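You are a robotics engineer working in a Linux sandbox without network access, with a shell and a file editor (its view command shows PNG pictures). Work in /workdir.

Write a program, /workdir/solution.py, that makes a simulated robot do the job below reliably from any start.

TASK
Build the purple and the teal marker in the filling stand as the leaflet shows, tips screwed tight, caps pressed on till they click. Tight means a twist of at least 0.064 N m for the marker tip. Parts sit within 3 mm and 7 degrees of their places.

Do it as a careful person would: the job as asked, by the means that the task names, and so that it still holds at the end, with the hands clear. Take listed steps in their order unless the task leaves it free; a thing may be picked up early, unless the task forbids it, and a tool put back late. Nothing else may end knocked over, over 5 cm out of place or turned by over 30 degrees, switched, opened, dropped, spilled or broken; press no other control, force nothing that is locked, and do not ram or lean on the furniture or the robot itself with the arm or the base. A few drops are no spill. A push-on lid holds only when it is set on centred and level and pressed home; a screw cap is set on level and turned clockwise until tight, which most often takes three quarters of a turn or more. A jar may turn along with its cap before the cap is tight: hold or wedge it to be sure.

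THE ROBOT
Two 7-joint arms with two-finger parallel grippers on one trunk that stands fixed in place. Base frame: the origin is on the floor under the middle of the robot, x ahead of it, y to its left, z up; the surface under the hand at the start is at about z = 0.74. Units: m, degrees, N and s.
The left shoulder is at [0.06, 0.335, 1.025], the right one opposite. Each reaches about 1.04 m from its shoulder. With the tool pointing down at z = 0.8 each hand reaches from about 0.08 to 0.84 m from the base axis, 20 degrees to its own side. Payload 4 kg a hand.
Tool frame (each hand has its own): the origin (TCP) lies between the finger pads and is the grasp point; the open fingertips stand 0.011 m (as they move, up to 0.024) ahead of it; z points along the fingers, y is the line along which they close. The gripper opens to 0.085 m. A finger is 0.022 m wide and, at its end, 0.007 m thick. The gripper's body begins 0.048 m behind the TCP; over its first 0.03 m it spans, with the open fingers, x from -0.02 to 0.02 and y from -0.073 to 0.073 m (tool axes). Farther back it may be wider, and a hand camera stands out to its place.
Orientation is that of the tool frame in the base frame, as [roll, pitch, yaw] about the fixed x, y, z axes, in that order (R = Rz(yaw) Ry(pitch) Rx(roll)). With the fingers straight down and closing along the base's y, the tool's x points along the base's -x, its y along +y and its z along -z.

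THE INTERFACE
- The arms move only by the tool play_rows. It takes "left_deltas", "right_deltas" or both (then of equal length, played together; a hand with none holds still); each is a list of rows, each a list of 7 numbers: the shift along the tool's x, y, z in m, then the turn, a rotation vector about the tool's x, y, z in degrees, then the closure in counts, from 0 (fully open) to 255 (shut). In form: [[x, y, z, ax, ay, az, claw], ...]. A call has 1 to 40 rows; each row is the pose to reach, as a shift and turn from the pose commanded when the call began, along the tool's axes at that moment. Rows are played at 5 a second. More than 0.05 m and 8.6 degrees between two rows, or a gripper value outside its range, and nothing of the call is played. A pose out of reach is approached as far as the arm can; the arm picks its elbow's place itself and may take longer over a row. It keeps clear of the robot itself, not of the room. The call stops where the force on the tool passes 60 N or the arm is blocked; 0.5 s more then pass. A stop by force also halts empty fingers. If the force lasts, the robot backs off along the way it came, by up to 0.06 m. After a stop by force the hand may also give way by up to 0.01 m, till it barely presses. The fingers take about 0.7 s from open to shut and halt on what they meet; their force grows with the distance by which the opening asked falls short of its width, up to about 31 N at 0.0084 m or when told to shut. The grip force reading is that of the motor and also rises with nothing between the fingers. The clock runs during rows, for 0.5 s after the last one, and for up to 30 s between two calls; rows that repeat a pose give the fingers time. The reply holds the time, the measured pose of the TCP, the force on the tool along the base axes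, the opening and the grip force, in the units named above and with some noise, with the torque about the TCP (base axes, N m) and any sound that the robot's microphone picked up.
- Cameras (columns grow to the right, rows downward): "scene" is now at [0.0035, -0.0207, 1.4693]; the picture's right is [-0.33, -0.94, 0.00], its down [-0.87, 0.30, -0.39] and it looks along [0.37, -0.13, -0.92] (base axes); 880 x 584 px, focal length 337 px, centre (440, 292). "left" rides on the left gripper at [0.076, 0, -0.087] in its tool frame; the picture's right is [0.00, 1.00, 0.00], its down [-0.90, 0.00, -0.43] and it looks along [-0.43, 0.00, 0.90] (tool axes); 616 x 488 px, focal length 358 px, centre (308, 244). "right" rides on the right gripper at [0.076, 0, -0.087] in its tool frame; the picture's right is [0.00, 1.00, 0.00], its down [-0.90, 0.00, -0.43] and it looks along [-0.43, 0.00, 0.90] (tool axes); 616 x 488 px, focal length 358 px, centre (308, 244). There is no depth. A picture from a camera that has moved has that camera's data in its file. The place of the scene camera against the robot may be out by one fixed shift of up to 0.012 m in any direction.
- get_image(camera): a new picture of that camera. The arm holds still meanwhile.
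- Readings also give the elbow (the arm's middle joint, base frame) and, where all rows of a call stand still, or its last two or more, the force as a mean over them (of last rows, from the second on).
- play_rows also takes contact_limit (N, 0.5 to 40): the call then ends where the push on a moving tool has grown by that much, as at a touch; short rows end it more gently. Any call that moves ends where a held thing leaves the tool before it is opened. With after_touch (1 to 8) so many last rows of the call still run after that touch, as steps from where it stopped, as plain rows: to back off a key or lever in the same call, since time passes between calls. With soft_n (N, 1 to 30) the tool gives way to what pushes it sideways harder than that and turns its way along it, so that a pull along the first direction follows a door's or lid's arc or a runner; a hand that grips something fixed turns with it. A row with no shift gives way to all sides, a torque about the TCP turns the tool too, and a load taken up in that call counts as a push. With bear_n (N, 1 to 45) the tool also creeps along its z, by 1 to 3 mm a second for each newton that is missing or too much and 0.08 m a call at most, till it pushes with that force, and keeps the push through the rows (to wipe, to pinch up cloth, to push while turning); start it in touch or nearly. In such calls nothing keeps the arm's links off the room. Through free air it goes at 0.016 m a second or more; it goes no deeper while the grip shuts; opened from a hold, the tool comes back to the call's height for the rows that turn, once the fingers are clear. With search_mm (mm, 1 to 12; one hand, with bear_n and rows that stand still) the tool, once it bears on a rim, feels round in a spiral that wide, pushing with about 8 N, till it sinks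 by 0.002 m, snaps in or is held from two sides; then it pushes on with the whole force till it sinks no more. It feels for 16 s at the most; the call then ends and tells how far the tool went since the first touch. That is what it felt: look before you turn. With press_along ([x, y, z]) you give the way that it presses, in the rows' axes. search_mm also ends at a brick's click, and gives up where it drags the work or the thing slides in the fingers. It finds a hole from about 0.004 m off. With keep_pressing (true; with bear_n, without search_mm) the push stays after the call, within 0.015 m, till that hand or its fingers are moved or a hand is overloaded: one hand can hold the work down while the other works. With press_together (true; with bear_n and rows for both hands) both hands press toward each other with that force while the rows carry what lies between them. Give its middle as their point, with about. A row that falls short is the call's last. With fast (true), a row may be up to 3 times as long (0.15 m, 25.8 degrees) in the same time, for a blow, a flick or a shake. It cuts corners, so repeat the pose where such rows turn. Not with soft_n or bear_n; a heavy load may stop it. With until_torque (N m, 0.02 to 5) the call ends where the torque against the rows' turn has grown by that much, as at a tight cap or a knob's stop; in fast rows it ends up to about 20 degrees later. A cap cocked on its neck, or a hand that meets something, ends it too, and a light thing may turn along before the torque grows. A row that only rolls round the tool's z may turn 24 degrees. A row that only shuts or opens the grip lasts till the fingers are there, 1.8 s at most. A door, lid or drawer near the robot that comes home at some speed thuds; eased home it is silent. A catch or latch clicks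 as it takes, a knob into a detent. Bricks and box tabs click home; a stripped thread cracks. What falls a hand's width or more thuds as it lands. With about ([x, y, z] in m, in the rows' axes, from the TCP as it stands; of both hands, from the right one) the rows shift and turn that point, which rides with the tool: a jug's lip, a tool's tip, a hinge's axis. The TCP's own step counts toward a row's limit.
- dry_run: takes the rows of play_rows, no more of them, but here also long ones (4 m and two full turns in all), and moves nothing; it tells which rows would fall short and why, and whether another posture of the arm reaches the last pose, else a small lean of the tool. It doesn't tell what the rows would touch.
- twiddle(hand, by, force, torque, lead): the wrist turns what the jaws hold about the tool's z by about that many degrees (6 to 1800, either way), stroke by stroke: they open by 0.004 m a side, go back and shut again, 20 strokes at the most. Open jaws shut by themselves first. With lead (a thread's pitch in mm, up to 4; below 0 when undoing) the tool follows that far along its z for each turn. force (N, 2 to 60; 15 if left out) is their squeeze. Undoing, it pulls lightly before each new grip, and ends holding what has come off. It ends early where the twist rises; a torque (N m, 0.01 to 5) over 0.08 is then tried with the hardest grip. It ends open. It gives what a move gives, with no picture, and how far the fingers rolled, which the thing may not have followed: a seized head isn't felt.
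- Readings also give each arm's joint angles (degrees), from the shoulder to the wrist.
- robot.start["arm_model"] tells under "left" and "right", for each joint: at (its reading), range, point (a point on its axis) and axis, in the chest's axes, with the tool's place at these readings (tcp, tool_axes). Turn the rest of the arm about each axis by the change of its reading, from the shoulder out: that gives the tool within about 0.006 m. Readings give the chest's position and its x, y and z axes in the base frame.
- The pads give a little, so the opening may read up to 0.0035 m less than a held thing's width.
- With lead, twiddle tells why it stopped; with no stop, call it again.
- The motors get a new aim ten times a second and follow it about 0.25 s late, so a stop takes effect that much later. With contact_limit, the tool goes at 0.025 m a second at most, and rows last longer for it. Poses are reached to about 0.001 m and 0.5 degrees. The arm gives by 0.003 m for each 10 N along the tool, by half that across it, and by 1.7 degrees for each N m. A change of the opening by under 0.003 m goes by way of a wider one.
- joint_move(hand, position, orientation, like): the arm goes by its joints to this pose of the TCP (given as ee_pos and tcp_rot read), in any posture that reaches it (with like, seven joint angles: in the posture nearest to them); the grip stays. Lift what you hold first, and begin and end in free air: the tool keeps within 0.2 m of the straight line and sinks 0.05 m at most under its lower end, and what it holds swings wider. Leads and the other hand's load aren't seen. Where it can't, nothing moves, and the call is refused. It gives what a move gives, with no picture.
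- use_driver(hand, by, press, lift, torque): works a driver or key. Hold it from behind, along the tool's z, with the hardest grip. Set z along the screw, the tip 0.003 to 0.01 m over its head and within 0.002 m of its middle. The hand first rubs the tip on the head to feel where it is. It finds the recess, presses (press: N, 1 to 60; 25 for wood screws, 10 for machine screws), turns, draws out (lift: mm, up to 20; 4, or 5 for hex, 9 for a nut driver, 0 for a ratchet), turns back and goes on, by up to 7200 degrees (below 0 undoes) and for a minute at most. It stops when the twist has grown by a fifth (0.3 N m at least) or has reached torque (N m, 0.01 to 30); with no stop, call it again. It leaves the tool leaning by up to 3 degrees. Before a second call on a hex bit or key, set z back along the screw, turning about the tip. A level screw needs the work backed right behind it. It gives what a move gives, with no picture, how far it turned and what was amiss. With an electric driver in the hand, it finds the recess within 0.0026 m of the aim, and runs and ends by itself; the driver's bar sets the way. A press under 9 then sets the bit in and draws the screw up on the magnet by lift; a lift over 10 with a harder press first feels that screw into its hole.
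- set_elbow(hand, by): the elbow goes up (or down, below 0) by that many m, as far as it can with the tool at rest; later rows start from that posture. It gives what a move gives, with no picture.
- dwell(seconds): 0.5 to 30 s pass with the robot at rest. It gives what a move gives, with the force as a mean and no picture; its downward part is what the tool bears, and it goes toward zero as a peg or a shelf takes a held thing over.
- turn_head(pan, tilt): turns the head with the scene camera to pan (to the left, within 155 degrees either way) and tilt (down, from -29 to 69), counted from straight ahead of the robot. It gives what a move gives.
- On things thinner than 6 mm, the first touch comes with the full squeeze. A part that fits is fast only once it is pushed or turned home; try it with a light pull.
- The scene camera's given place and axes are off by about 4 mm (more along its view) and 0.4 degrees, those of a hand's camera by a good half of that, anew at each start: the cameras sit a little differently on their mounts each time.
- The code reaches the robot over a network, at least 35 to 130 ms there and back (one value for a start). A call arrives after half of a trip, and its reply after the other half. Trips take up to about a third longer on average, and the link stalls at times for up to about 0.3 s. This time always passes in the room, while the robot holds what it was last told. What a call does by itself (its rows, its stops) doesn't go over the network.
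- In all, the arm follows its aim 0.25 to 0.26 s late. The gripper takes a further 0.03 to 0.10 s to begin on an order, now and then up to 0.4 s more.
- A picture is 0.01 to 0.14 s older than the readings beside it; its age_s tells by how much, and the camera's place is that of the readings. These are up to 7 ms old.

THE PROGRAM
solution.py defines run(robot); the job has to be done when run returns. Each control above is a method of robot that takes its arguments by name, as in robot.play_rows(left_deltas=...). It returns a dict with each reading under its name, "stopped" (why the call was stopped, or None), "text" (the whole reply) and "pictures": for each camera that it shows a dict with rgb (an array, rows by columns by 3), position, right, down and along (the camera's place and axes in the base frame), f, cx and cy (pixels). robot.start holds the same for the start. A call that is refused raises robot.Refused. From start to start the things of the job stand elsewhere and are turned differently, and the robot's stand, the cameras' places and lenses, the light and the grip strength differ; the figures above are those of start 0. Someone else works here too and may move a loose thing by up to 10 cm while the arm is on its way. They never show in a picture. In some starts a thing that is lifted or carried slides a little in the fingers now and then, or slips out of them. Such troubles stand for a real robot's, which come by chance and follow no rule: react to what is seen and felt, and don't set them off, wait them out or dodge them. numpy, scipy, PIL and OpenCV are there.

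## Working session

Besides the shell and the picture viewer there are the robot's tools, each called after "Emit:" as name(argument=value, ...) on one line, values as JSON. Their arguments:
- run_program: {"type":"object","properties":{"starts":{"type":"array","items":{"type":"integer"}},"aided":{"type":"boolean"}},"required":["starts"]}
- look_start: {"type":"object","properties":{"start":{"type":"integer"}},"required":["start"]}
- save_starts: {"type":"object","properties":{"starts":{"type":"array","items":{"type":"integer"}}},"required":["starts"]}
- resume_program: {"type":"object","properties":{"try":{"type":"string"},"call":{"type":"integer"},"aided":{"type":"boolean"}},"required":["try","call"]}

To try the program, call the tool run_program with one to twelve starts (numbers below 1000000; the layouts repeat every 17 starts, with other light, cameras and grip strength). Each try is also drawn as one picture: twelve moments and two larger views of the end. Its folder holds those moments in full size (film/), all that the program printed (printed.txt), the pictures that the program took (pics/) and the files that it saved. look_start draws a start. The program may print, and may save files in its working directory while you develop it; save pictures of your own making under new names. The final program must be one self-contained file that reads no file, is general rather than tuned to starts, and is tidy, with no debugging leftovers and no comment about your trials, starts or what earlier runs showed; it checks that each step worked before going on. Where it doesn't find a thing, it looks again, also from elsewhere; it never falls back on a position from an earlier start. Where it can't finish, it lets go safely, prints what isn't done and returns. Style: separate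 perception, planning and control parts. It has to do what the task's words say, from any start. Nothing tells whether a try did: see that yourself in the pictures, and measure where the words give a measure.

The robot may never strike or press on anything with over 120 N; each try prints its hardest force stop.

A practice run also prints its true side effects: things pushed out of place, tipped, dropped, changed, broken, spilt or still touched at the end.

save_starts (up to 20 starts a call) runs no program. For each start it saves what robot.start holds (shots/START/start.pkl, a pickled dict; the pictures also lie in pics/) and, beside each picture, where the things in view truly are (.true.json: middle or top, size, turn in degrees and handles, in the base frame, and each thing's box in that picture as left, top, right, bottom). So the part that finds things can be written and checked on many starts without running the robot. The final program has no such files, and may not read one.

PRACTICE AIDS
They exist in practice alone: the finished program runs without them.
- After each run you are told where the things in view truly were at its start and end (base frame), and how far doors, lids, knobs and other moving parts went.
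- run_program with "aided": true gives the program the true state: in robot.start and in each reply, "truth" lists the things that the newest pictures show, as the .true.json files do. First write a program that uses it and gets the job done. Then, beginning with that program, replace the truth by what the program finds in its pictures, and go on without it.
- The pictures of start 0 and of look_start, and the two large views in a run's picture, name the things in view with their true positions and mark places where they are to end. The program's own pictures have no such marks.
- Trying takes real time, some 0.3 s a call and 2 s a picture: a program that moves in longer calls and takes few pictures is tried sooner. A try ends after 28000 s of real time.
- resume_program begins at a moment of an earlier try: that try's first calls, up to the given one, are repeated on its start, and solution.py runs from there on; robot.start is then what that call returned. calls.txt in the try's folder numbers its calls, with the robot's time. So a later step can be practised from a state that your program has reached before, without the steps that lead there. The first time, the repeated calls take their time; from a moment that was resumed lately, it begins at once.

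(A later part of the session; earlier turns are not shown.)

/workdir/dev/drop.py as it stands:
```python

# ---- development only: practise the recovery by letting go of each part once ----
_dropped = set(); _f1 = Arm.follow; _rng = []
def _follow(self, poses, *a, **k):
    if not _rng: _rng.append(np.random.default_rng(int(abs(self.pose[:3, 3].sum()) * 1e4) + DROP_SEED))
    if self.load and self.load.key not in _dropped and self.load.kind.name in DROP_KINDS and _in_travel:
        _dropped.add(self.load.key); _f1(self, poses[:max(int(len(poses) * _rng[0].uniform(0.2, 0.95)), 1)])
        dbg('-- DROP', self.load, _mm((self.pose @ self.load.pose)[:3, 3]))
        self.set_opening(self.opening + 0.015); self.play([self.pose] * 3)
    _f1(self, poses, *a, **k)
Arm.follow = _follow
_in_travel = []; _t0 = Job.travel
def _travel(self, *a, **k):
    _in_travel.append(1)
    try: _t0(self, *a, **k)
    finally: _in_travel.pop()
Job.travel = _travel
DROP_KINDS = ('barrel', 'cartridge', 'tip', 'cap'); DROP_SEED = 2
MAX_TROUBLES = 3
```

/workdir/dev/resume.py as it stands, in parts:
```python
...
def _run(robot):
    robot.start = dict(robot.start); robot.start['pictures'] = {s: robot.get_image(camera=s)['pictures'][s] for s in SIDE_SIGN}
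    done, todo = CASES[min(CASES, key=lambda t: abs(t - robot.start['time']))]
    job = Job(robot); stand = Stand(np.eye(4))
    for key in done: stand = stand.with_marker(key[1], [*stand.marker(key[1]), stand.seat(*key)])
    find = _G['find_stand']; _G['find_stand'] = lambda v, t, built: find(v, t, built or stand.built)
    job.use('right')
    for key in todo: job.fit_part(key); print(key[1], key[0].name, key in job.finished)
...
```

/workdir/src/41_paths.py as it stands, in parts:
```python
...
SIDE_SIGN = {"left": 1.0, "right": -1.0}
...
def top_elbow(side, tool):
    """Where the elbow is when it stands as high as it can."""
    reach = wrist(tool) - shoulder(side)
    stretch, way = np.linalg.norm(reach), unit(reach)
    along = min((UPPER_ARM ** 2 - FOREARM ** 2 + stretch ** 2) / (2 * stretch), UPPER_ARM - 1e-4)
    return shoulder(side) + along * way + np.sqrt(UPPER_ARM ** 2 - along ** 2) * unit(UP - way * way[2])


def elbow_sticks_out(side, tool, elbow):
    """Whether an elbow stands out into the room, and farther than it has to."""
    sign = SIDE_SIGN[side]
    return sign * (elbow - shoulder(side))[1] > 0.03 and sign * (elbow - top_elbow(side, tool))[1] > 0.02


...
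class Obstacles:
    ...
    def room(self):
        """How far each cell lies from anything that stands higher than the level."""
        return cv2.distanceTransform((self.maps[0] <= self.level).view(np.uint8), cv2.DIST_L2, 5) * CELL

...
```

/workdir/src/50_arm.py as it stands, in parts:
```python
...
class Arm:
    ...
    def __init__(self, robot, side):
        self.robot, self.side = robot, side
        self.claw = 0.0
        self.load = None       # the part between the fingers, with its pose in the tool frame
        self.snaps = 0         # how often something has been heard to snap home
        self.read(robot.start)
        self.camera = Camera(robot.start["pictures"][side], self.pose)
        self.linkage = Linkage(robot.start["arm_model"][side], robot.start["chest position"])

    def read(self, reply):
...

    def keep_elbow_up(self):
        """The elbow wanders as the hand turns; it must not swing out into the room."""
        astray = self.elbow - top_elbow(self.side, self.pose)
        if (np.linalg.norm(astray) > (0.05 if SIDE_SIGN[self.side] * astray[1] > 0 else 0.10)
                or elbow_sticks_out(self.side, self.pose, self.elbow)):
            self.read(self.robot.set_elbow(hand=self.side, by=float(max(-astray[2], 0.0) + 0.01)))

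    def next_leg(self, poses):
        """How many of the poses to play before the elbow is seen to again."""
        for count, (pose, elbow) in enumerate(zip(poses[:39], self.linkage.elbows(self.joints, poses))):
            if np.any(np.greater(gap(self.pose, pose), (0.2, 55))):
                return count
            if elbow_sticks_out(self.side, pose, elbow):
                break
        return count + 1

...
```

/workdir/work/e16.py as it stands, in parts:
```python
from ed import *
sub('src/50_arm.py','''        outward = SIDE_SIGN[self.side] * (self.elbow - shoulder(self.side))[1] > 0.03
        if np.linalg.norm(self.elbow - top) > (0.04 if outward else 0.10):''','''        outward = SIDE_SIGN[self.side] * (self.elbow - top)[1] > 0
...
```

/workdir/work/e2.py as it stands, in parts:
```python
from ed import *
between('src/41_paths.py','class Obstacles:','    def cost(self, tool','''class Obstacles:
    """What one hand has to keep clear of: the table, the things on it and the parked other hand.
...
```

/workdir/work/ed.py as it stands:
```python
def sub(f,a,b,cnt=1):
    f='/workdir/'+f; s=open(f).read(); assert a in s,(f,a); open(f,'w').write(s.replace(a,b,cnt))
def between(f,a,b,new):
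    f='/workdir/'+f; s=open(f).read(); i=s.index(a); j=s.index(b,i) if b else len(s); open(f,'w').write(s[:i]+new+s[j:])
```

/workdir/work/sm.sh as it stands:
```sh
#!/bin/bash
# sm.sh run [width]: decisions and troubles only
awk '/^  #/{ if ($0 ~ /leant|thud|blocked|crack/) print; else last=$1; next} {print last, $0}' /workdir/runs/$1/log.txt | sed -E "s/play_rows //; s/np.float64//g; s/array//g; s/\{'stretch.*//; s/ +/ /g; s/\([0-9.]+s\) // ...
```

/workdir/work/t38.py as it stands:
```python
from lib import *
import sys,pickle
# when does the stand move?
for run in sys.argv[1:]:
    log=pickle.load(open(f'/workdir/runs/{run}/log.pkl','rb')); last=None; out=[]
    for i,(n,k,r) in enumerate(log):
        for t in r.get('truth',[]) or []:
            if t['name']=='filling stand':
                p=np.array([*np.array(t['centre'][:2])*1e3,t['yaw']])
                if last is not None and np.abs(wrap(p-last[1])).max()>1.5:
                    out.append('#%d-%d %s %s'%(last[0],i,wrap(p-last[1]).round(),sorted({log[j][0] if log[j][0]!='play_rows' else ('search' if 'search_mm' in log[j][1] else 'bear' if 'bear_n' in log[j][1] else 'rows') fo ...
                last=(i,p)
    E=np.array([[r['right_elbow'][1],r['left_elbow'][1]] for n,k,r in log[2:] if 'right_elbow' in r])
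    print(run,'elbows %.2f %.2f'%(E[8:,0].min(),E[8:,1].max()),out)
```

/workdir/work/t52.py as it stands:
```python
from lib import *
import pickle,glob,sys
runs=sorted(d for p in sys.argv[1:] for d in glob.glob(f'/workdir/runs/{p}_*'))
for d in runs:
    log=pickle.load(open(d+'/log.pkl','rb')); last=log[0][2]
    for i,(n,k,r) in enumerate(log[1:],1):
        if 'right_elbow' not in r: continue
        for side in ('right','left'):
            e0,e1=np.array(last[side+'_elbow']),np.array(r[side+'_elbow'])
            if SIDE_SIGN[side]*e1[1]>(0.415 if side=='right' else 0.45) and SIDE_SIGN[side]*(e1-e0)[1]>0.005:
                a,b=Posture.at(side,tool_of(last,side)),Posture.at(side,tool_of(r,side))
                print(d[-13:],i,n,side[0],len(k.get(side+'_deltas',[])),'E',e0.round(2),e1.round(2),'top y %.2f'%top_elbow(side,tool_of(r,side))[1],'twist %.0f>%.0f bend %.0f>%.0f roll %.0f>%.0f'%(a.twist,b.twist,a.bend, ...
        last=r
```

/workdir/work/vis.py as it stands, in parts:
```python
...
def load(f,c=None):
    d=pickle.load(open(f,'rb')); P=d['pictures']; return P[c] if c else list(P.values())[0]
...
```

```bash
cd /workdir/work; python - <<'E'
from ed import *
sub('src/41_paths.py','> 0.03 and sign * (elbow - top_elbow(side, tool))[1] > 0.02','> 0.04 and sign * (elbow - top_elbow(side, tool))[1] > 0.05')
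between('src/50_arm.py','    def keep_elbow_up','    def next_leg','''    def keep_elbow_up(self):
        """The elbow wanders as the hand turns; it must not swing out into the room."""
        astray = self.elbow - top_elbow(self.side, self.pose)
        if np.linalg.norm(astray) > (0.05 if SIDE_SIGN[self.side] * astray[1] > 0 else 0.10):
            self.read(self.robot.set_elbow(hand=self.side, by=float(max(-astray[2], 0.0) + 0.01)))

''')
sub('dev/resume.py',"    done, todo =","    robot.start.setdefault('arm_model', _MODEL)\n    done, todo =")
import pickle
s=pickle.load(open('/workdir/runs/031_start0/log.pkl','rb'))[0][2]
open('/workdir/dev/resume.py','a').write('_MODEL = %r\n'%s['arm_model'])
E
cd ..; awk 'length>110{print FILENAME": "FNR": "length}' src/*.py; work/build.sh dev/rec.py dev/hooks.py dev/drop.py
```

```text
2444 solution.py
```

Emit:
run_program(starts=[0,7,13,14,15,16], aided=true)

```text
start 0: the program ran to its end; ended at 1916 s after 1106 calls; force stops 0; side effects: none; picture: runs/032_start0/film.png
truly, at the start (base frame, m): filling stand middle [0.428, 0.077, 0.759], turned 178.0 degrees; marker barrel middle [0.472, -0.019, 0.751], turned -82.0 degrees; ink cartridge middle [0.66, -0.006, 0.79], turned -69.0 degrees; marker barrel middle [0.54, -0.123, 0.751], turned -102.0 degrees; ink cartridge middle [0.64, 0.047, 0.79], turned -69.0 degrees; marker tip middle [0.696, -0.086, 0.767], turned -105.0 degrees; marker cap middle [0.619, -0.081, 0.756], turned -79.0 degrees; marker tip middle [0.731, 0.063, 0.767], turned 117.0 degrees; marker cap middle [0.641, -0.256, 0.756], turned 163.0 degrees; communion board middle [0.55, 0.295, 0.752], turned -90.0 degrees; communion cup middle [0.68, 0.185, 0.759],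 turned -90.0 degrees; communion cup middle [0.675, 0.25, 0.759], turned -90.0 degrees; cartridge block middle [0.65, 0.02, 0.754], turned -69.0 degrees; communion cup middle [0.68, 0.315, 0.759], turned -90.0 degrees; communion cup middle [0.675, 0.38, 0.759], turned -90.0 degrees; brass cross middle [0.69, 0.445, 0.792], turned -90.0 degrees
truly, at the end (base frame, m): filling stand middle [0.428, 0.077, 0.759], turned 178.0 degrees; marker barrel middle [0.468, 0.076, 0.791], turned 87.0 degrees; ink cartridge middle [0.468, 0.076, 0.804], turned 32.0 degrees; marker barrel middle [0.388, 0.078, 0.791], turned 177.0 degrees; ink cartridge middle [0.388, 0.078, 0.804], turned -15.0 degrees; marker tip middle [0.468, 0.076, 0.852], turned -96.0 degrees; marker cap middle [0.468, 0.076, 0.869], turned 29.0 degrees; marker tip middle [0.388, 0.078, 0.852], turned 132.0 degrees; marker cap middle [0.388, 0.078, 0.869], turned -87.0 degrees; communion board middle [0.55, 0.295, 0.752], turned -90.0 degrees; flask cap middle [0.515, 0.485, 0.748], turned 90.0 degrees
teal barrel: it slipped out of the fingers
purple barrel: it slipped out of the fingers
purple cartridge: it slipped out of the fingers
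teal cartridge: it slipped out of the fingers
teal tip: it slipped out of the fingers
purple tip: it slipped out of the fingers
purple cap: it slipped out of the fingers
teal cap: it slipped out of the fingers
Both markers are built.

start 7: the program ran to its end; ended at 1572 s after 841 calls; force stops 0; side effects: none; picture: runs/032_start7/film.png
truly, at the start (base frame, m): filling stand middle [0.567, 0.068, 0.759], turned -94.0 degrees; marker barrel middle [0.442, 0.0, 0.751], turned -56.0 degrees; ink cartridge middle [0.667, -0.007, 0.79], turned -97.0 degrees; marker barrel middle [0.502, -0.156, 0.751], turned -106.0 degrees; ink cartridge middle [0.674, 0.049, 0.79], turned -97.0 degrees; marker tip middle [0.592, -0.196, 0.767], turned -39.0 degrees; marker cap middle [0.47, 0.102, 0.756], turned 18.0 degrees; marker tip middle [0.587, -0.069, 0.767], turned -84.0 degrees; marker cap middle [0.413, -0.131, 0.756], turned -24.0 degrees; communion board middle [0.55, 0.295, 0.752], turned -90.0 degrees; communion cup middle [0.675, 0.25, 0.759], turned -90.0 degrees; communion cup middle [0.68, 0.315, 0.759], turned -90.0 degrees; communion cup middle [0.68, 0.185, 0.759], turned -90.0 degrees; communion cup middle [0.675, 0.38, 0.759], turned -90.0 degrees; flask cap middle [0.515, 0.485, 0.748], turned 90.0 degrees; juice flask middle [0.605, 0.485, 0.779], turned -90.0 degrees
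truly, at the end (base frame, m): filling stand middle [0.567, 0.069, 0.759], turned -94.0 degrees; marker barrel middle [0.57, 0.109, 0.791], turned 175.0 degrees; marker barrel middle [0.564, 0.028, 0.791], turned 174.0 degrees; marker tip middle [0.57, 0.109, 0.852], turned 133.0 degrees; marker cap middle [0.57, 0.109, 0.869], turned 9.0 degrees; marker tip middle [0.564, 0.028, 0.852], turned 161.0 degrees; marker cap middle [0.564, 0.028, 0.869], turned 132.0 degrees; communion board middle [0.55, 0.295, 0.752], turned -90.0 degrees; flask cap middle [0.515, 0.485, 0.748], turned 90.0 degrees
purple barrel: it slipped out of the fingers
teal barrel: it slipped out of the fingers
purple cartridge: it slipped out of the fingers
teal cartridge: it slipped out of the fingers
teal tip: it slipped out of the fingers
purple tip: it slipped out of the fingers
purple cap: it slipped out of the fingers
teal cap: it slipped out of the fingers
Both markers are built.

start 13: the program ran to its end; ended at 2365 s after 1308 calls; force stops 0; side effects: none; picture: runs/032_start13/film.png
truly, at the start (base frame, m): filling stand middle [0.633, -0.271, 0.759], turned 139.0 degrees; marker barrel middle [0.676, -0.009, 0.751], turned -99.0 degrees; ink cartridge middle [0.652, 0.068, 0.79], turned -91.0 degrees; marker barrel middle [0.614, -0.157, 0.751], turned -97.0 degrees; ink cartridge middle [0.652, 0.124, 0.79], turned -91.0 degrees; marker tip middle [0.546, 0.044, 0.767], turned 95.0 degrees; marker cap middle [0.546, -0.019, 0.756], turned 3.0 degrees; marker tip middle [0.64, -0.076, 0.767], turned -60.0 degrees; marker cap middle [0.587, 0.013, 0.756], turned 98.0 degrees; communion board middle [0.6, 0.295, 0.752], turned -90.0 degrees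; cartridge block middle [0.652, 0.096, 0.754], turned -91.0 degrees; communion cup middle [0.73, 0.185, 0.759], turned -90.0 degrees; communion cup middle [0.725, 0.25, 0.759], turned -90.0 degrees; communion cup middle [0.73, 0.315, 0.759], turned -90.0 degrees; communion cup middle [0.725, 0.38, 0.759], turned -90.0 degrees; flask cap middle [0.565, 0.485, 0.748], turned 90.0 degrees
truly, at the end (base frame, m): filling stand middle [0.633, -0.271, 0.759], turned 140.0 degrees; marker barrel middle [0.663, -0.297, 0.791], turned -41.0 degrees; ink cartridge middle [0.663, -0.298, 0.804], turned -12.0 degrees; marker barrel middle [0.602, -0.245, 0.791], turned -131.0 degrees; ink cartridge middle [0.603, -0.245, 0.804], turned 2.0 degrees; marker tip middle [0.663, -0.297, 0.852], turned -60.0 degrees; marker cap middle [0.663, -0.297, 0.869], turned 80.0 degrees; marker tip middle [0.602, -0.245, 0.852], turned 118.0 degrees; marker cap middle [0.602, -0.245, 0.869], turned 136.0 degrees; communion board middle [0.6, 0.295, 0.752], turned -90.0 degrees; flask cap middle [0.565, 0.485, 0.748], turned 90.0 degrees
teal barrel: it slipped out of the fingers
purple barrel: it slipped out of the fingers
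purple barrel: it slipped out of the fingers
purple cartridge: it slipped out of the fingers
teal cartridge: it slipped out of the fingers
teal tip: it slipped out of the fingers
purple cap: it slipped out of the fingers
teal cap: it slipped out of the fingers
Both markers are built.

start 14: the program ran to its end; ended at 1708 s after 945 calls; force stops 0; side effects: none; picture: runs/032_start14/film.png
truly, at the start (base frame, m): filling stand middle [0.487, 0.048, 0.759], turned -24.0 degrees; marker barrel middle [0.496, -0.075, 0.751], turned -63.0 degrees; ink cartridge middle [0.682, 0.05, 0.79], turned -94.0 degrees; marker barrel middle [0.464, -0.136, 0.751], turned -83.0 degrees; ink cartridge middle [0.685, 0.106, 0.79], turned -94.0 degrees; marker tip middle [0.693, -0.096, 0.767], turned -179.0 degrees; marker cap middle [0.608, 0.012, 0.756], turned 176.0 degrees; marker tip middle [0.616, 0.098, 0.767], turned 25.0 degrees; marker cap middle [0.631, -0.214, 0.756], turned 148.0 degrees; communion board middle [0.55, 0.295, 0.752], turned -90.0 degrees; communion cup middle [0.68, 0.185, 0.759], turned -90.0 degrees; communion cup middle [0.675, 0.25, 0.759], turned -90.0 degrees; cartridge block middle [0.683, 0.078, 0.754], turned -94.0 degrees; communion cup middle [0.68, 0.315, 0.759], turned -90.0 degrees; communion cup middle [0.675, 0.38, 0.759], turned -90.0 degrees; brass cross middle [0.69, 0.445, 0.792], turned -90.0 degrees
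truly, at the end (base frame, m): filling stand middle [0.487, 0.047, 0.759], turned -25.0 degrees; marker barrel middle [0.45, 0.064, 0.791], turned 65.0 degrees; marker barrel middle [0.523, 0.031, 0.791], turned -116.0 degrees; marker tip middle [0.45, 0.064, 0.852], turned 0.0 degrees; marker cap middle [0.45, 0.064, 0.869], turned -86.0 degrees; marker tip middle [0.523, 0.031, 0.852], turned -42.0 degrees; marker cap middle [0.523, 0.031, 0.869], turned -12.0 degrees; communion board middle [0.55, 0.295, 0.752], turned -90.0 degrees; flask cap middle [0.515, 0.485, 0.748], turned 90.0 degrees
teal barrel: it slipped out of the fingers
purple barrel: it is not where it was
purple barrel: it slipped out of the fingers
purple cartridge: it slipped out of the fingers
teal cartridge: it slipped out of the fingers
teal tip: it slipped out of the fingers
purple tip: it slipped out of the fingers
purple cap: it slipped out of the fingers
teal cap: it slipped out of the fingers
Both markers are built.

start 15: the program ran to its end; ended at 1527 s after 874 calls; force stops 0; side effects: none; picture: runs/032_start15/film.png
truly, at the start (base frame, m): filling stand middle [0.435, 0.052, 0.759], turned -91.0 degrees; marker barrel middle [0.512, -0.082, 0.751], turned -95.0 degrees; ink cartridge middle [0.6, 0.032, 0.79], turned -99.0 degrees; marker barrel middle [0.632, -0.06, 0.751], turned -81.0 degrees; ink cartridge middle [0.609, 0.087, 0.79], turned -99.0 degrees; marker tip middle [0.642, -0.145, 0.767], turned -174.0 degrees; marker cap middle [0.63, -0.189, 0.756], turned 23.0 degrees; marker tip middle [0.508, -0.14, 0.767], turned -148.0 degrees; marker cap middle [0.55, -0.198, 0.756], turned -81.0 degrees; communion board middle [0.55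, 0.295, 0.752], turned -90.0 degrees; communion cup middle [0.68, 0.185, 0.759], turned -90.0 degrees; cartridge block middle [0.605, 0.06, 0.754], turned -99.0 degrees; communion cup middle [0.675, 0.25, 0.759], turned -90.0 degrees; communion cup middle [0.68, 0.315, 0.759], turned -90.0 degrees; communion cup middle [0.675, 0.38, 0.759], turned -90.0 degrees; brass cross middle [0.69, 0.445, 0.792], turned -90.0 degrees
truly, at the end (base frame, m): filling stand middle [0.434, 0.053, 0.759], turned -90.0 degrees; marker barrel middle [0.434, 0.093, 0.791], turned -1.0 degrees; marker barrel middle [0.434, 0.013, 0.791], turned -91.0 degrees; marker tip middle [0.434, 0.093, 0.852], turned 155.0 degrees; marker cap middle [0.434, 0.093, 0.869], turned -165.0 degrees; marker tip middle [0.434, 0.013, 0.852], turned -162.0 degrees; marker cap middle [0.434, 0.013, 0.869], turned -48.0 degrees; communion board middle [0.55, 0.295, 0.752], turned -90.0 degrees; flask cap middle [0.515, 0.485, 0.748], turned 90.0 degrees
purple barrel: it slipped out of the fingers
teal barrel: it slipped out of the fingers
purple cartridge: it slipped out of the fingers
teal cartridge: it slipped out of the fingers
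teal tip: it slipped out of the fingers
purple tip: it slipped out of the fingers
teal cap: it slipped out of the fingers
purple cap: it slipped out of the fingers
Both markers are built.

start 16: the program ran to its end; ended at 1378 s after 753 calls; force stops 0; side effects: none; picture: runs/032_start16/film.png
truly, at the start (base frame, m): filling stand middle [0.527, 0.06, 0.759], turned -177.0 degrees; marker barrel middle [0.507, -0.071, 0.751], turned -96.0 degrees; ink cartridge middle [0.673, -0.06, 0.79], turned -97.0 degrees; marker barrel middle [0.401, -0.044, 0.751], turned -109.0 degrees; ink cartridge middle [0.68, -0.005, 0.79], turned -97.0 degrees; marker tip middle [0.667, -0.163, 0.767], turned -92.0 degrees; marker cap middle [0.557, 0.133, 0.756], turned -91.0 degrees; marker tip middle [0.617, -0.052, 0.767], turned 91.0 degrees; marker cap middle [0.722, -0.146, 0.756], turned 91.0 degrees; communion board middle [0.55, 0.295, 0.752], turned -90.0 degrees; communion cup middle [0.675, 0.25, 0.759], turned -90.0 degrees; communion cup middle [0.68, 0.185, 0.759], turned -90.0 degrees; communion cup middle [0.68, 0.315, 0.759], turned -90.0 degrees; communion cup middle [0.675, 0.38, 0.759], turned -90.0 degrees; flask cap middle [0.515, 0.485, 0.748], turned 90.0 degrees; juice flask middle [0.605, 0.485, 0.779], turned -90.0 degrees
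truly, at the end (base frame, m): filling stand middle [0.527, 0.06, 0.759], turned -178.0 degrees; marker barrel middle [0.567, 0.062, 0.791], turned 2.0 degrees; marker barrel middle [0.487, 0.059, 0.791], turned -179.0 degrees; marker tip middle [0.567, 0.062, 0.852], turned -102.0 degrees; marker cap middle [0.567, 0.062, 0.869], turned -151.0 degrees; marker tip middle [0.487, 0.059, 0.852], turned 97.0 degrees; marker cap middle [0.487, 0.059, 0.869], turned 123.0 degrees; communion board middle [0.55, 0.295, 0.752], turned -90.0 degrees; flask cap middle [0.515, 0.485, 0.748], turned 90.0 degrees
teal barrel: it slipped out of the fingers
purple barrel: it slipped out of the fingers
purple cartridge: it slipped out of the fingers
teal cartridge: it slipped out of the fingers
teal tip: it slipped out of the fingers
purple tip: it slipped out of the fingers
teal cap: it slipped out of the fingers
purple cap: it slipped out of the fingers
Both markers are built.
```

```bash
cd /workdir/work; grep -c "leant\|crack\|hardest press" ../runs/032_*/log.txt; python t52.py 032; python t38.py 032_start{0,7,13,14,15,16}; for s in 0 13; do grep -c set_elbow ../runs/032_start$s/log.txt; done; grep "twiddle\|until_torque" ../runs/032_start13/log.txt | sed 's/F \[[^]]*\] //; s/{[^}]*}//' | cut -c1-220; ./sm.sh 032_start13 | grep "==\|>>>\|DROP" | cut -c1-130 | head -90
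```

```text
../runs/032_start0/log.txt:0
../runs/032_start13/log.txt:0
../runs/032_start14/log.txt:0
../runs/032_start15/log.txt:0
../runs/032_start16/log.txt:0
../runs/032_start7/log.txt:0
s/032_start14 175 play_rows r 6 E [ 0.06 -0.34  1.45] [-0.02 -0.47  1.42] top y -0.41 twist -18>-4 bend 60>73 roll -66>-31
s/032_start14 177 play_rows r 1 E [-0.02 -0.46  1.42] [-0.03 -0.47  1.41] top y -0.38 twist -4>-1 bend 73>75 roll -31>-19
s/032_start16 639 play_rows r 1 E [ 0.04 -0.39  1.44] [ 0.02 -0.43  1.43] top y -0.34 twist 0>0 bend 73>75 roll -14>-7
032_start0 elbows -0.39 0.40 []
032_start7 elbows -0.38 0.41 []
032_start13 elbows -0.41 0.34 []
032_start14 elbows -0.47 0.41 []
032_start15 elbows -0.38 0.42 []
032_start16 elbows -0.43 0.38 []
65
89
  #1007 twiddle t=1781.8 r 0  [0.6019, -0.2455, 0.8554] [-179.8, 1.0, 174.1] w 0.0356 J [33, 48, 44, 83, -35, 63, -169] E [0.33, -0.16, 1.3]  ['fingers rolled: 910.0', 'strokes: 6']
  #1008 twiddle t=1806.6 r 0  [0.6015, -0.2445, 0.8547] [-179.4, 0.2, -118.8] w 0.0356 J [25, 44, 28, 82, -22, 59, -111] E [0.33, -0.21, 1.32] the twist at the wrist rose to the torque asked for ['fingers rolled: 143.0',
  #1014 play_rows t=1813.5 r 30  [0.6023, -0.2445, 0.8544] [-179.5, -0.4, -106.7] w 0.0234 J [23, 44, 26, 81, -20, 59, -101] E [0.33, -0.22, 1.33] stopped in row 5 (right hand): the torque grew by the amount asked; the c
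  #1059 twiddle t=1951.4 r 0  [0.6623, -0.2965, 0.8557] [179.8, 0.8, -174.3] w 0.0356 J [21, 53, 40, 68, -33, 69, -156] E [0.37, -0.22, 1.27]  ['fingers rolled: 900.0', 'strokes: 6']
  #1060 twiddle t=1975.9 r 0  [0.6623, -0.2974, 0.8551] [-179.2, 0.5, -112.4] w 0.0356 J [15, 50, 26, 68, -22, 65, -102] E [0.38, -0.25, 1.29] the twist at the wrist rose to the torque asked for ['fingers rolled: 152.0',
  #1064 play_rows t=1981.6 r 30  [0.6619, -0.2973, 0.8547] [-179.0, 0.2, -102.1] w 0.0235 J [14, 50, 23, 68, -19, 65, -92] E [0.37, -0.26, 1.3] stopped in row 7 (right hand): the torque grew by the amount asked; the comm
#5 == survey purple barrel
#40 == take cost 12.0 right teal barrel tool [632.9 -159.2 765.9] yaw 173 tilt 0 lean 90 spin None lying True 
#53 == lay cost 9.1 right teal barrel tool [464.2 -133.3 765.5] yaw 135 tilt 0 lean 90 spin None lying True 
#54 -- DROP teal barrel [517.4 -129.7 863.5]
#56 >>> teal barrel: it slipped out of the fingers
#58 == survey teal barrel
#76 == take cost 9.0 right teal barrel tool [550.8 -145.4 768.2] yaw 162 tilt 20 lean 70 spin None lying True 
#87 == lay cost 8.7 right teal barrel tool [453.6 -122.7 768.2] yaw 135 tilt 20 lean 70 spin None lying True 
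#93 == take cost 2.7 right teal barrel tool [462.2 -131.3 767.8] yaw -45 tilt 35 lean -55 spin None lying True 
#108 == seat cost 0.5 right teal barrel tool [589.9 -233.2 807. ] yaw -41 tilt 55 lean -55 spin 180 
#124 == inspect teal barrel
#130 == push cost 32.6 right purple barrel tool [612.1 -15.4 765.8] yaw -149 tilt 0 lean 90 spin None lying True PUSH [24. 14.5 0.
#140 == survey purple barrel
#158 == push cost 36.2 right purple barrel tool [746.9 -34.5 766.7] yaw 162 tilt 22 lean 88 spin None lying True PUSH [-26.7 8.6 0
#170 == survey purple barrel
#191 == push cost 37.3 right purple barrel tool [732.7 -23.3 766.7] yaw 174 tilt 22 lean 83 spin None lying True PUSH [-27.9 2.8 0
#202 == survey purple barrel
#224 == push cost 38.1 right purple barrel tool [710. -17.9 768.2] yaw -97 tilt 22 lean -68 spin None lying True PUSH [-27.8 3.6 0
#240 == survey purple barrel
#258 == push cost 39.7 right purple barrel tool [686.6 -12.7 768.2] yaw -101 tilt 22 lean -68 spin None lying True PUSH [-27.5 5.3
#272 == survey purple barrel
#290 == push cost 38.9 right purple barrel tool [663.6 -9.7 765.8] yaw 131 tilt 0 lean 90 spin None lying True PUSH [-18.2 21.3 0.
#304 == survey purple barrel
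#327 == push cost 41.6 right purple barrel tool [544.8 87.3 766.6] yaw -126 tilt 24 lean 168 spin None lying True PUSH [38.8 -28.3
#342 == survey purple barrel
#364 == push cost 37.6 right purple barrel tool [678. -24.6 765.8] yaw 138 tilt 0 lean 90 spin None lying True PUSH [-20.8 18.7 0.
#378 == survey purple barrel
#399 == push cost 37.6 right purple barrel tool [659.1 -16.3 765.8] yaw 123 tilt 0 lean 90 spin None lying True PUSH [-15.2 23.5 0
#411 == survey purple barrel
#434 == push cost 39.1 right purple barrel tool [649.4 -11.1 768.2] yaw 123 tilt 24 lean 66 spin None lying True PUSH [-15.3 23.5 
#448 == survey purple barrel
#468 == push cost 37.9 right purple barrel tool [634.1 -1.8 768.2] yaw -58 tilt 24 lean -66 spin None lying True PUSH [-14.9 23.7 
#482 == survey purple barrel
#499 == push cost 36.7 right purple barrel tool [529.8 114.2 765.8] yaw -55 tilt 0 lean -90 spin None lying True PUSH [15.9 -23. 0
#517 == survey purple barrel
#534 == take cost 29.5 right purple tip tool [545.3 44.2 768.8] yaw -150 tilt 0 lean 0 spin None 
#544 == lay cost 0.5 right purple tip tool [451. -120.2 769.2] yaw -60 tilt 0 lean 0 spin None 
#548 -- DROP purple tip [456.3 -107.9 853.6]
#550 >>> purple barrel: it slipped out of the fingers
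#553 == survey purple barrel
#569 == take cost 18.3 right purple barrel tool [566.6 75.7 768.2] yaw -38 tilt 20 lean -110 spin None lying True 
#582 == lay cost 17.2 right purple barrel tool [410.4 62.3 768.4] yaw -45 tilt 21 lean -111 spin None lying True 
#584 -- DROP purple barrel [428.5 72.6 863.3]
#586 >>> purple barrel: it slipped out of the fingers
#588 == survey purple barrel
#605 == take cost 11.0 right purple barrel tool [430.1 26.3 766.6] yaw -53 tilt 45 lean -45 spin None lying True 
#622 == lay cost 6.4 right purple barrel tool [415.8 40. 799.9] yaw -0 tilt 45 lean -45 spin None 
#631 == take cost 0.0 right purple barrel tool [432.7 40. 799.9] yaw 180 tilt 0 lean 0 spin None 
#644 == seat cost 0.0 right purple barrel tool [663.4 -297.3 809.4] yaw 139 tilt 0 lean 0 spin 0 
#656 == inspect purple barrel
#661 == take cost 0.4 right purple cartridge tool [649.4 66.4 833.9] yaw -150 tilt 12 lean 12 spin None 
#675 == seat cost 0.0 right purple cartridge tool [661.4 -295. 862.9] yaw 139 tilt 12 lean 12 spin 0 
#676 -- DROP purple cartridge [640.1 -21. 854.2]
#678 >>> purple cartridge: it slipped out of the fingers
#680 == survey purple cartridge
#697 == search purple cartridge
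#710 == take cost 9.7 right purple cartridge tool [660.2 0.4 769.3] yaw -44 tilt 20 lean 70 spin None lying True 
#720 == lay cost 7.6 right purple cartridge tool [421.7 -209. 767.9] yaw 135 tilt 20 lean 70 spin None lying True 
#729 == take cost 1.6 right purple cartridge tool [461.8 -249. 768. ] yaw 135 tilt 35 lean 55 spin None lying True 
#738 == seat cost 0.6 right purple cartridge tool [656.3 -276.2 859.7] yaw 109 tilt 55 lean 55 spin 330 
#753 == inspect purple cartridge
#761 == take cost 1.0 right teal cartridge tool [652.2 117. 834. ] yaw 90 tilt 35 lean -35 spin None 
#774 == seat cost 0.0 right teal cartridge tool [602.6 -238.5 863. ] yaw -86 tilt 35 lean -35 spin 135 
#776 -- DROP teal cartridge [680. -27.6 882.9]
#778 >>> teal cartridge: it slipped out of the fingers
#780 == survey teal cartridge
#799 == search teal cartridge
#849 == search teal cartridge
#863 == take cost 10.4 right teal cartridge tool [612.3 -9.1 767.2] yaw 169 tilt 1 lean 90 spin None lying True 
#876 == lay cost 8.4 right teal cartridge tool [377.8 20.4 766.3] yaw 135 tilt 0 lean 90 spin None lying True 
#883 == take cost 2.2 right teal cartridge tool [407.2 -9. 768. ] yaw 135 tilt 35 lean 55 spin None lying True 
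#893 == seat cost 0.7 right teal cartridge tool [595.5 -222.8 859.6] yaw 109 tilt 55 lean 55 spin 330 
#907 == inspect teal cartridge
#915 == take cost 0.0 right teal tip tool [639.7 -76.4 768.8] yaw 120 tilt 0 lean 0 spin None 
#927 == seat cost 0.0 right teal tip tool [603.9 -245.2 858.4] yaw 139 tilt 0 lean 0 spin 0 
#928 -- DROP teal tip [633.4 -108.1 869.7]
#930 >>> teal tip: it slipped out of the fingers
#932 == survey teal tip
#951 == search teal tip
#966 == take cost 1.6 right teal tip tool [618.2 -86.4 768.7] yaw 131 tilt 34 lean -55 spin None lying True 
#983 == seat cost 0.0 right teal tip tool [597.5 -228.9 857.3] yaw -71 tilt 55 lean -55 spin 150 
#996 == screw teal tip
#996 == come_over cost 0.0 right teal tip tool [603.5 -244.6 858.7] yaw -176 tilt 0 lean 0 spin None 
#1016 == inspect teal tip
#1022 == take cost 0.1 right purple tip tool [422.8 -98.1 770.6] yaw 150 tilt 12 lean -12 spin None 
#1035 == seat cost 0.0 right purple tip tool [663.6 -294.7 861.3] yaw -85 tilt 12 lean -12 spin 135 
#1047 == screw purple tip
#1047 == come_over cost 0.7 right purple tip tool [663.9 -296.8 858.9] yaw -175 tilt 0 lean 0 spin None 
#1066 == inspect purple tip
#1072 == take cost 0.0 right purple cap tool [534.1 -23.3 770.8] yaw 120 tilt 0 lean 0 spin None 
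```

```bash
cd /workdir && ls && ls work && wc -l src/*.py
```

```text
__pycache__
dev
pics
runs
shots
solution.py
src
start0
work
a.png
b.png
base.py
build.sh
c.png
c1.py
cands.npz
core0.py
d.png
data.py
e1.py
e10.py
e11.py
e12.py
e13.py
e14.py
e15.py
e16.py
e2.py
e3.py
e4.py
e5.py
e6.py
e7.py
e8.py
e9.py
ed.py
leaf0.png
lg.sh
lib.py
mont.py
mount0.npy
o1.txt
o2.txt
p1.py
p2.py
pr.sh
replay.py
sc0.png
sc1.png
sc2.png
sm.sh
src_before_body
src_before_stray
src_before_tidy
t1.py
t10.py
t11.py
t12.py
t13.py
t14.py
t15.py
t16.py
t17.py
t18.py
t19.py
t2.py
t20.py
t21.py
t22.py
t23.py
t24.py
t25.py
t26.py
t27.py
t28.py
t29.py
t3.py
t30.py
t31.py
t32.py
t33.py
t34.py
t35.npy
t35.py
t36.py
t37.py
t38.py
t39.py
t4.py
t40.py
t41.py
t42.py
t43.py
t44.py
t45.py
t46.py
t47.py
t48.py
t48b.py
t49.py
t5.py
t50.py
t51.py
t52.py
t53.py
t54.py
t6.py
t7.py
t8.py
t9.py
unused.py
vis.py
   116 src/10_geometry.py
   241 src/20_models.py
   155 src/30_pictures.py
   251 src/31_fitting.py
   181 src/32_finding.py
    76 src/33_clutter.py
   159 src/34_checking.py
   267 src/41_paths.py
   271 src/42_planning.py
   165 src/50_arm.py
   437 src/60_job.py
  2319 total
```

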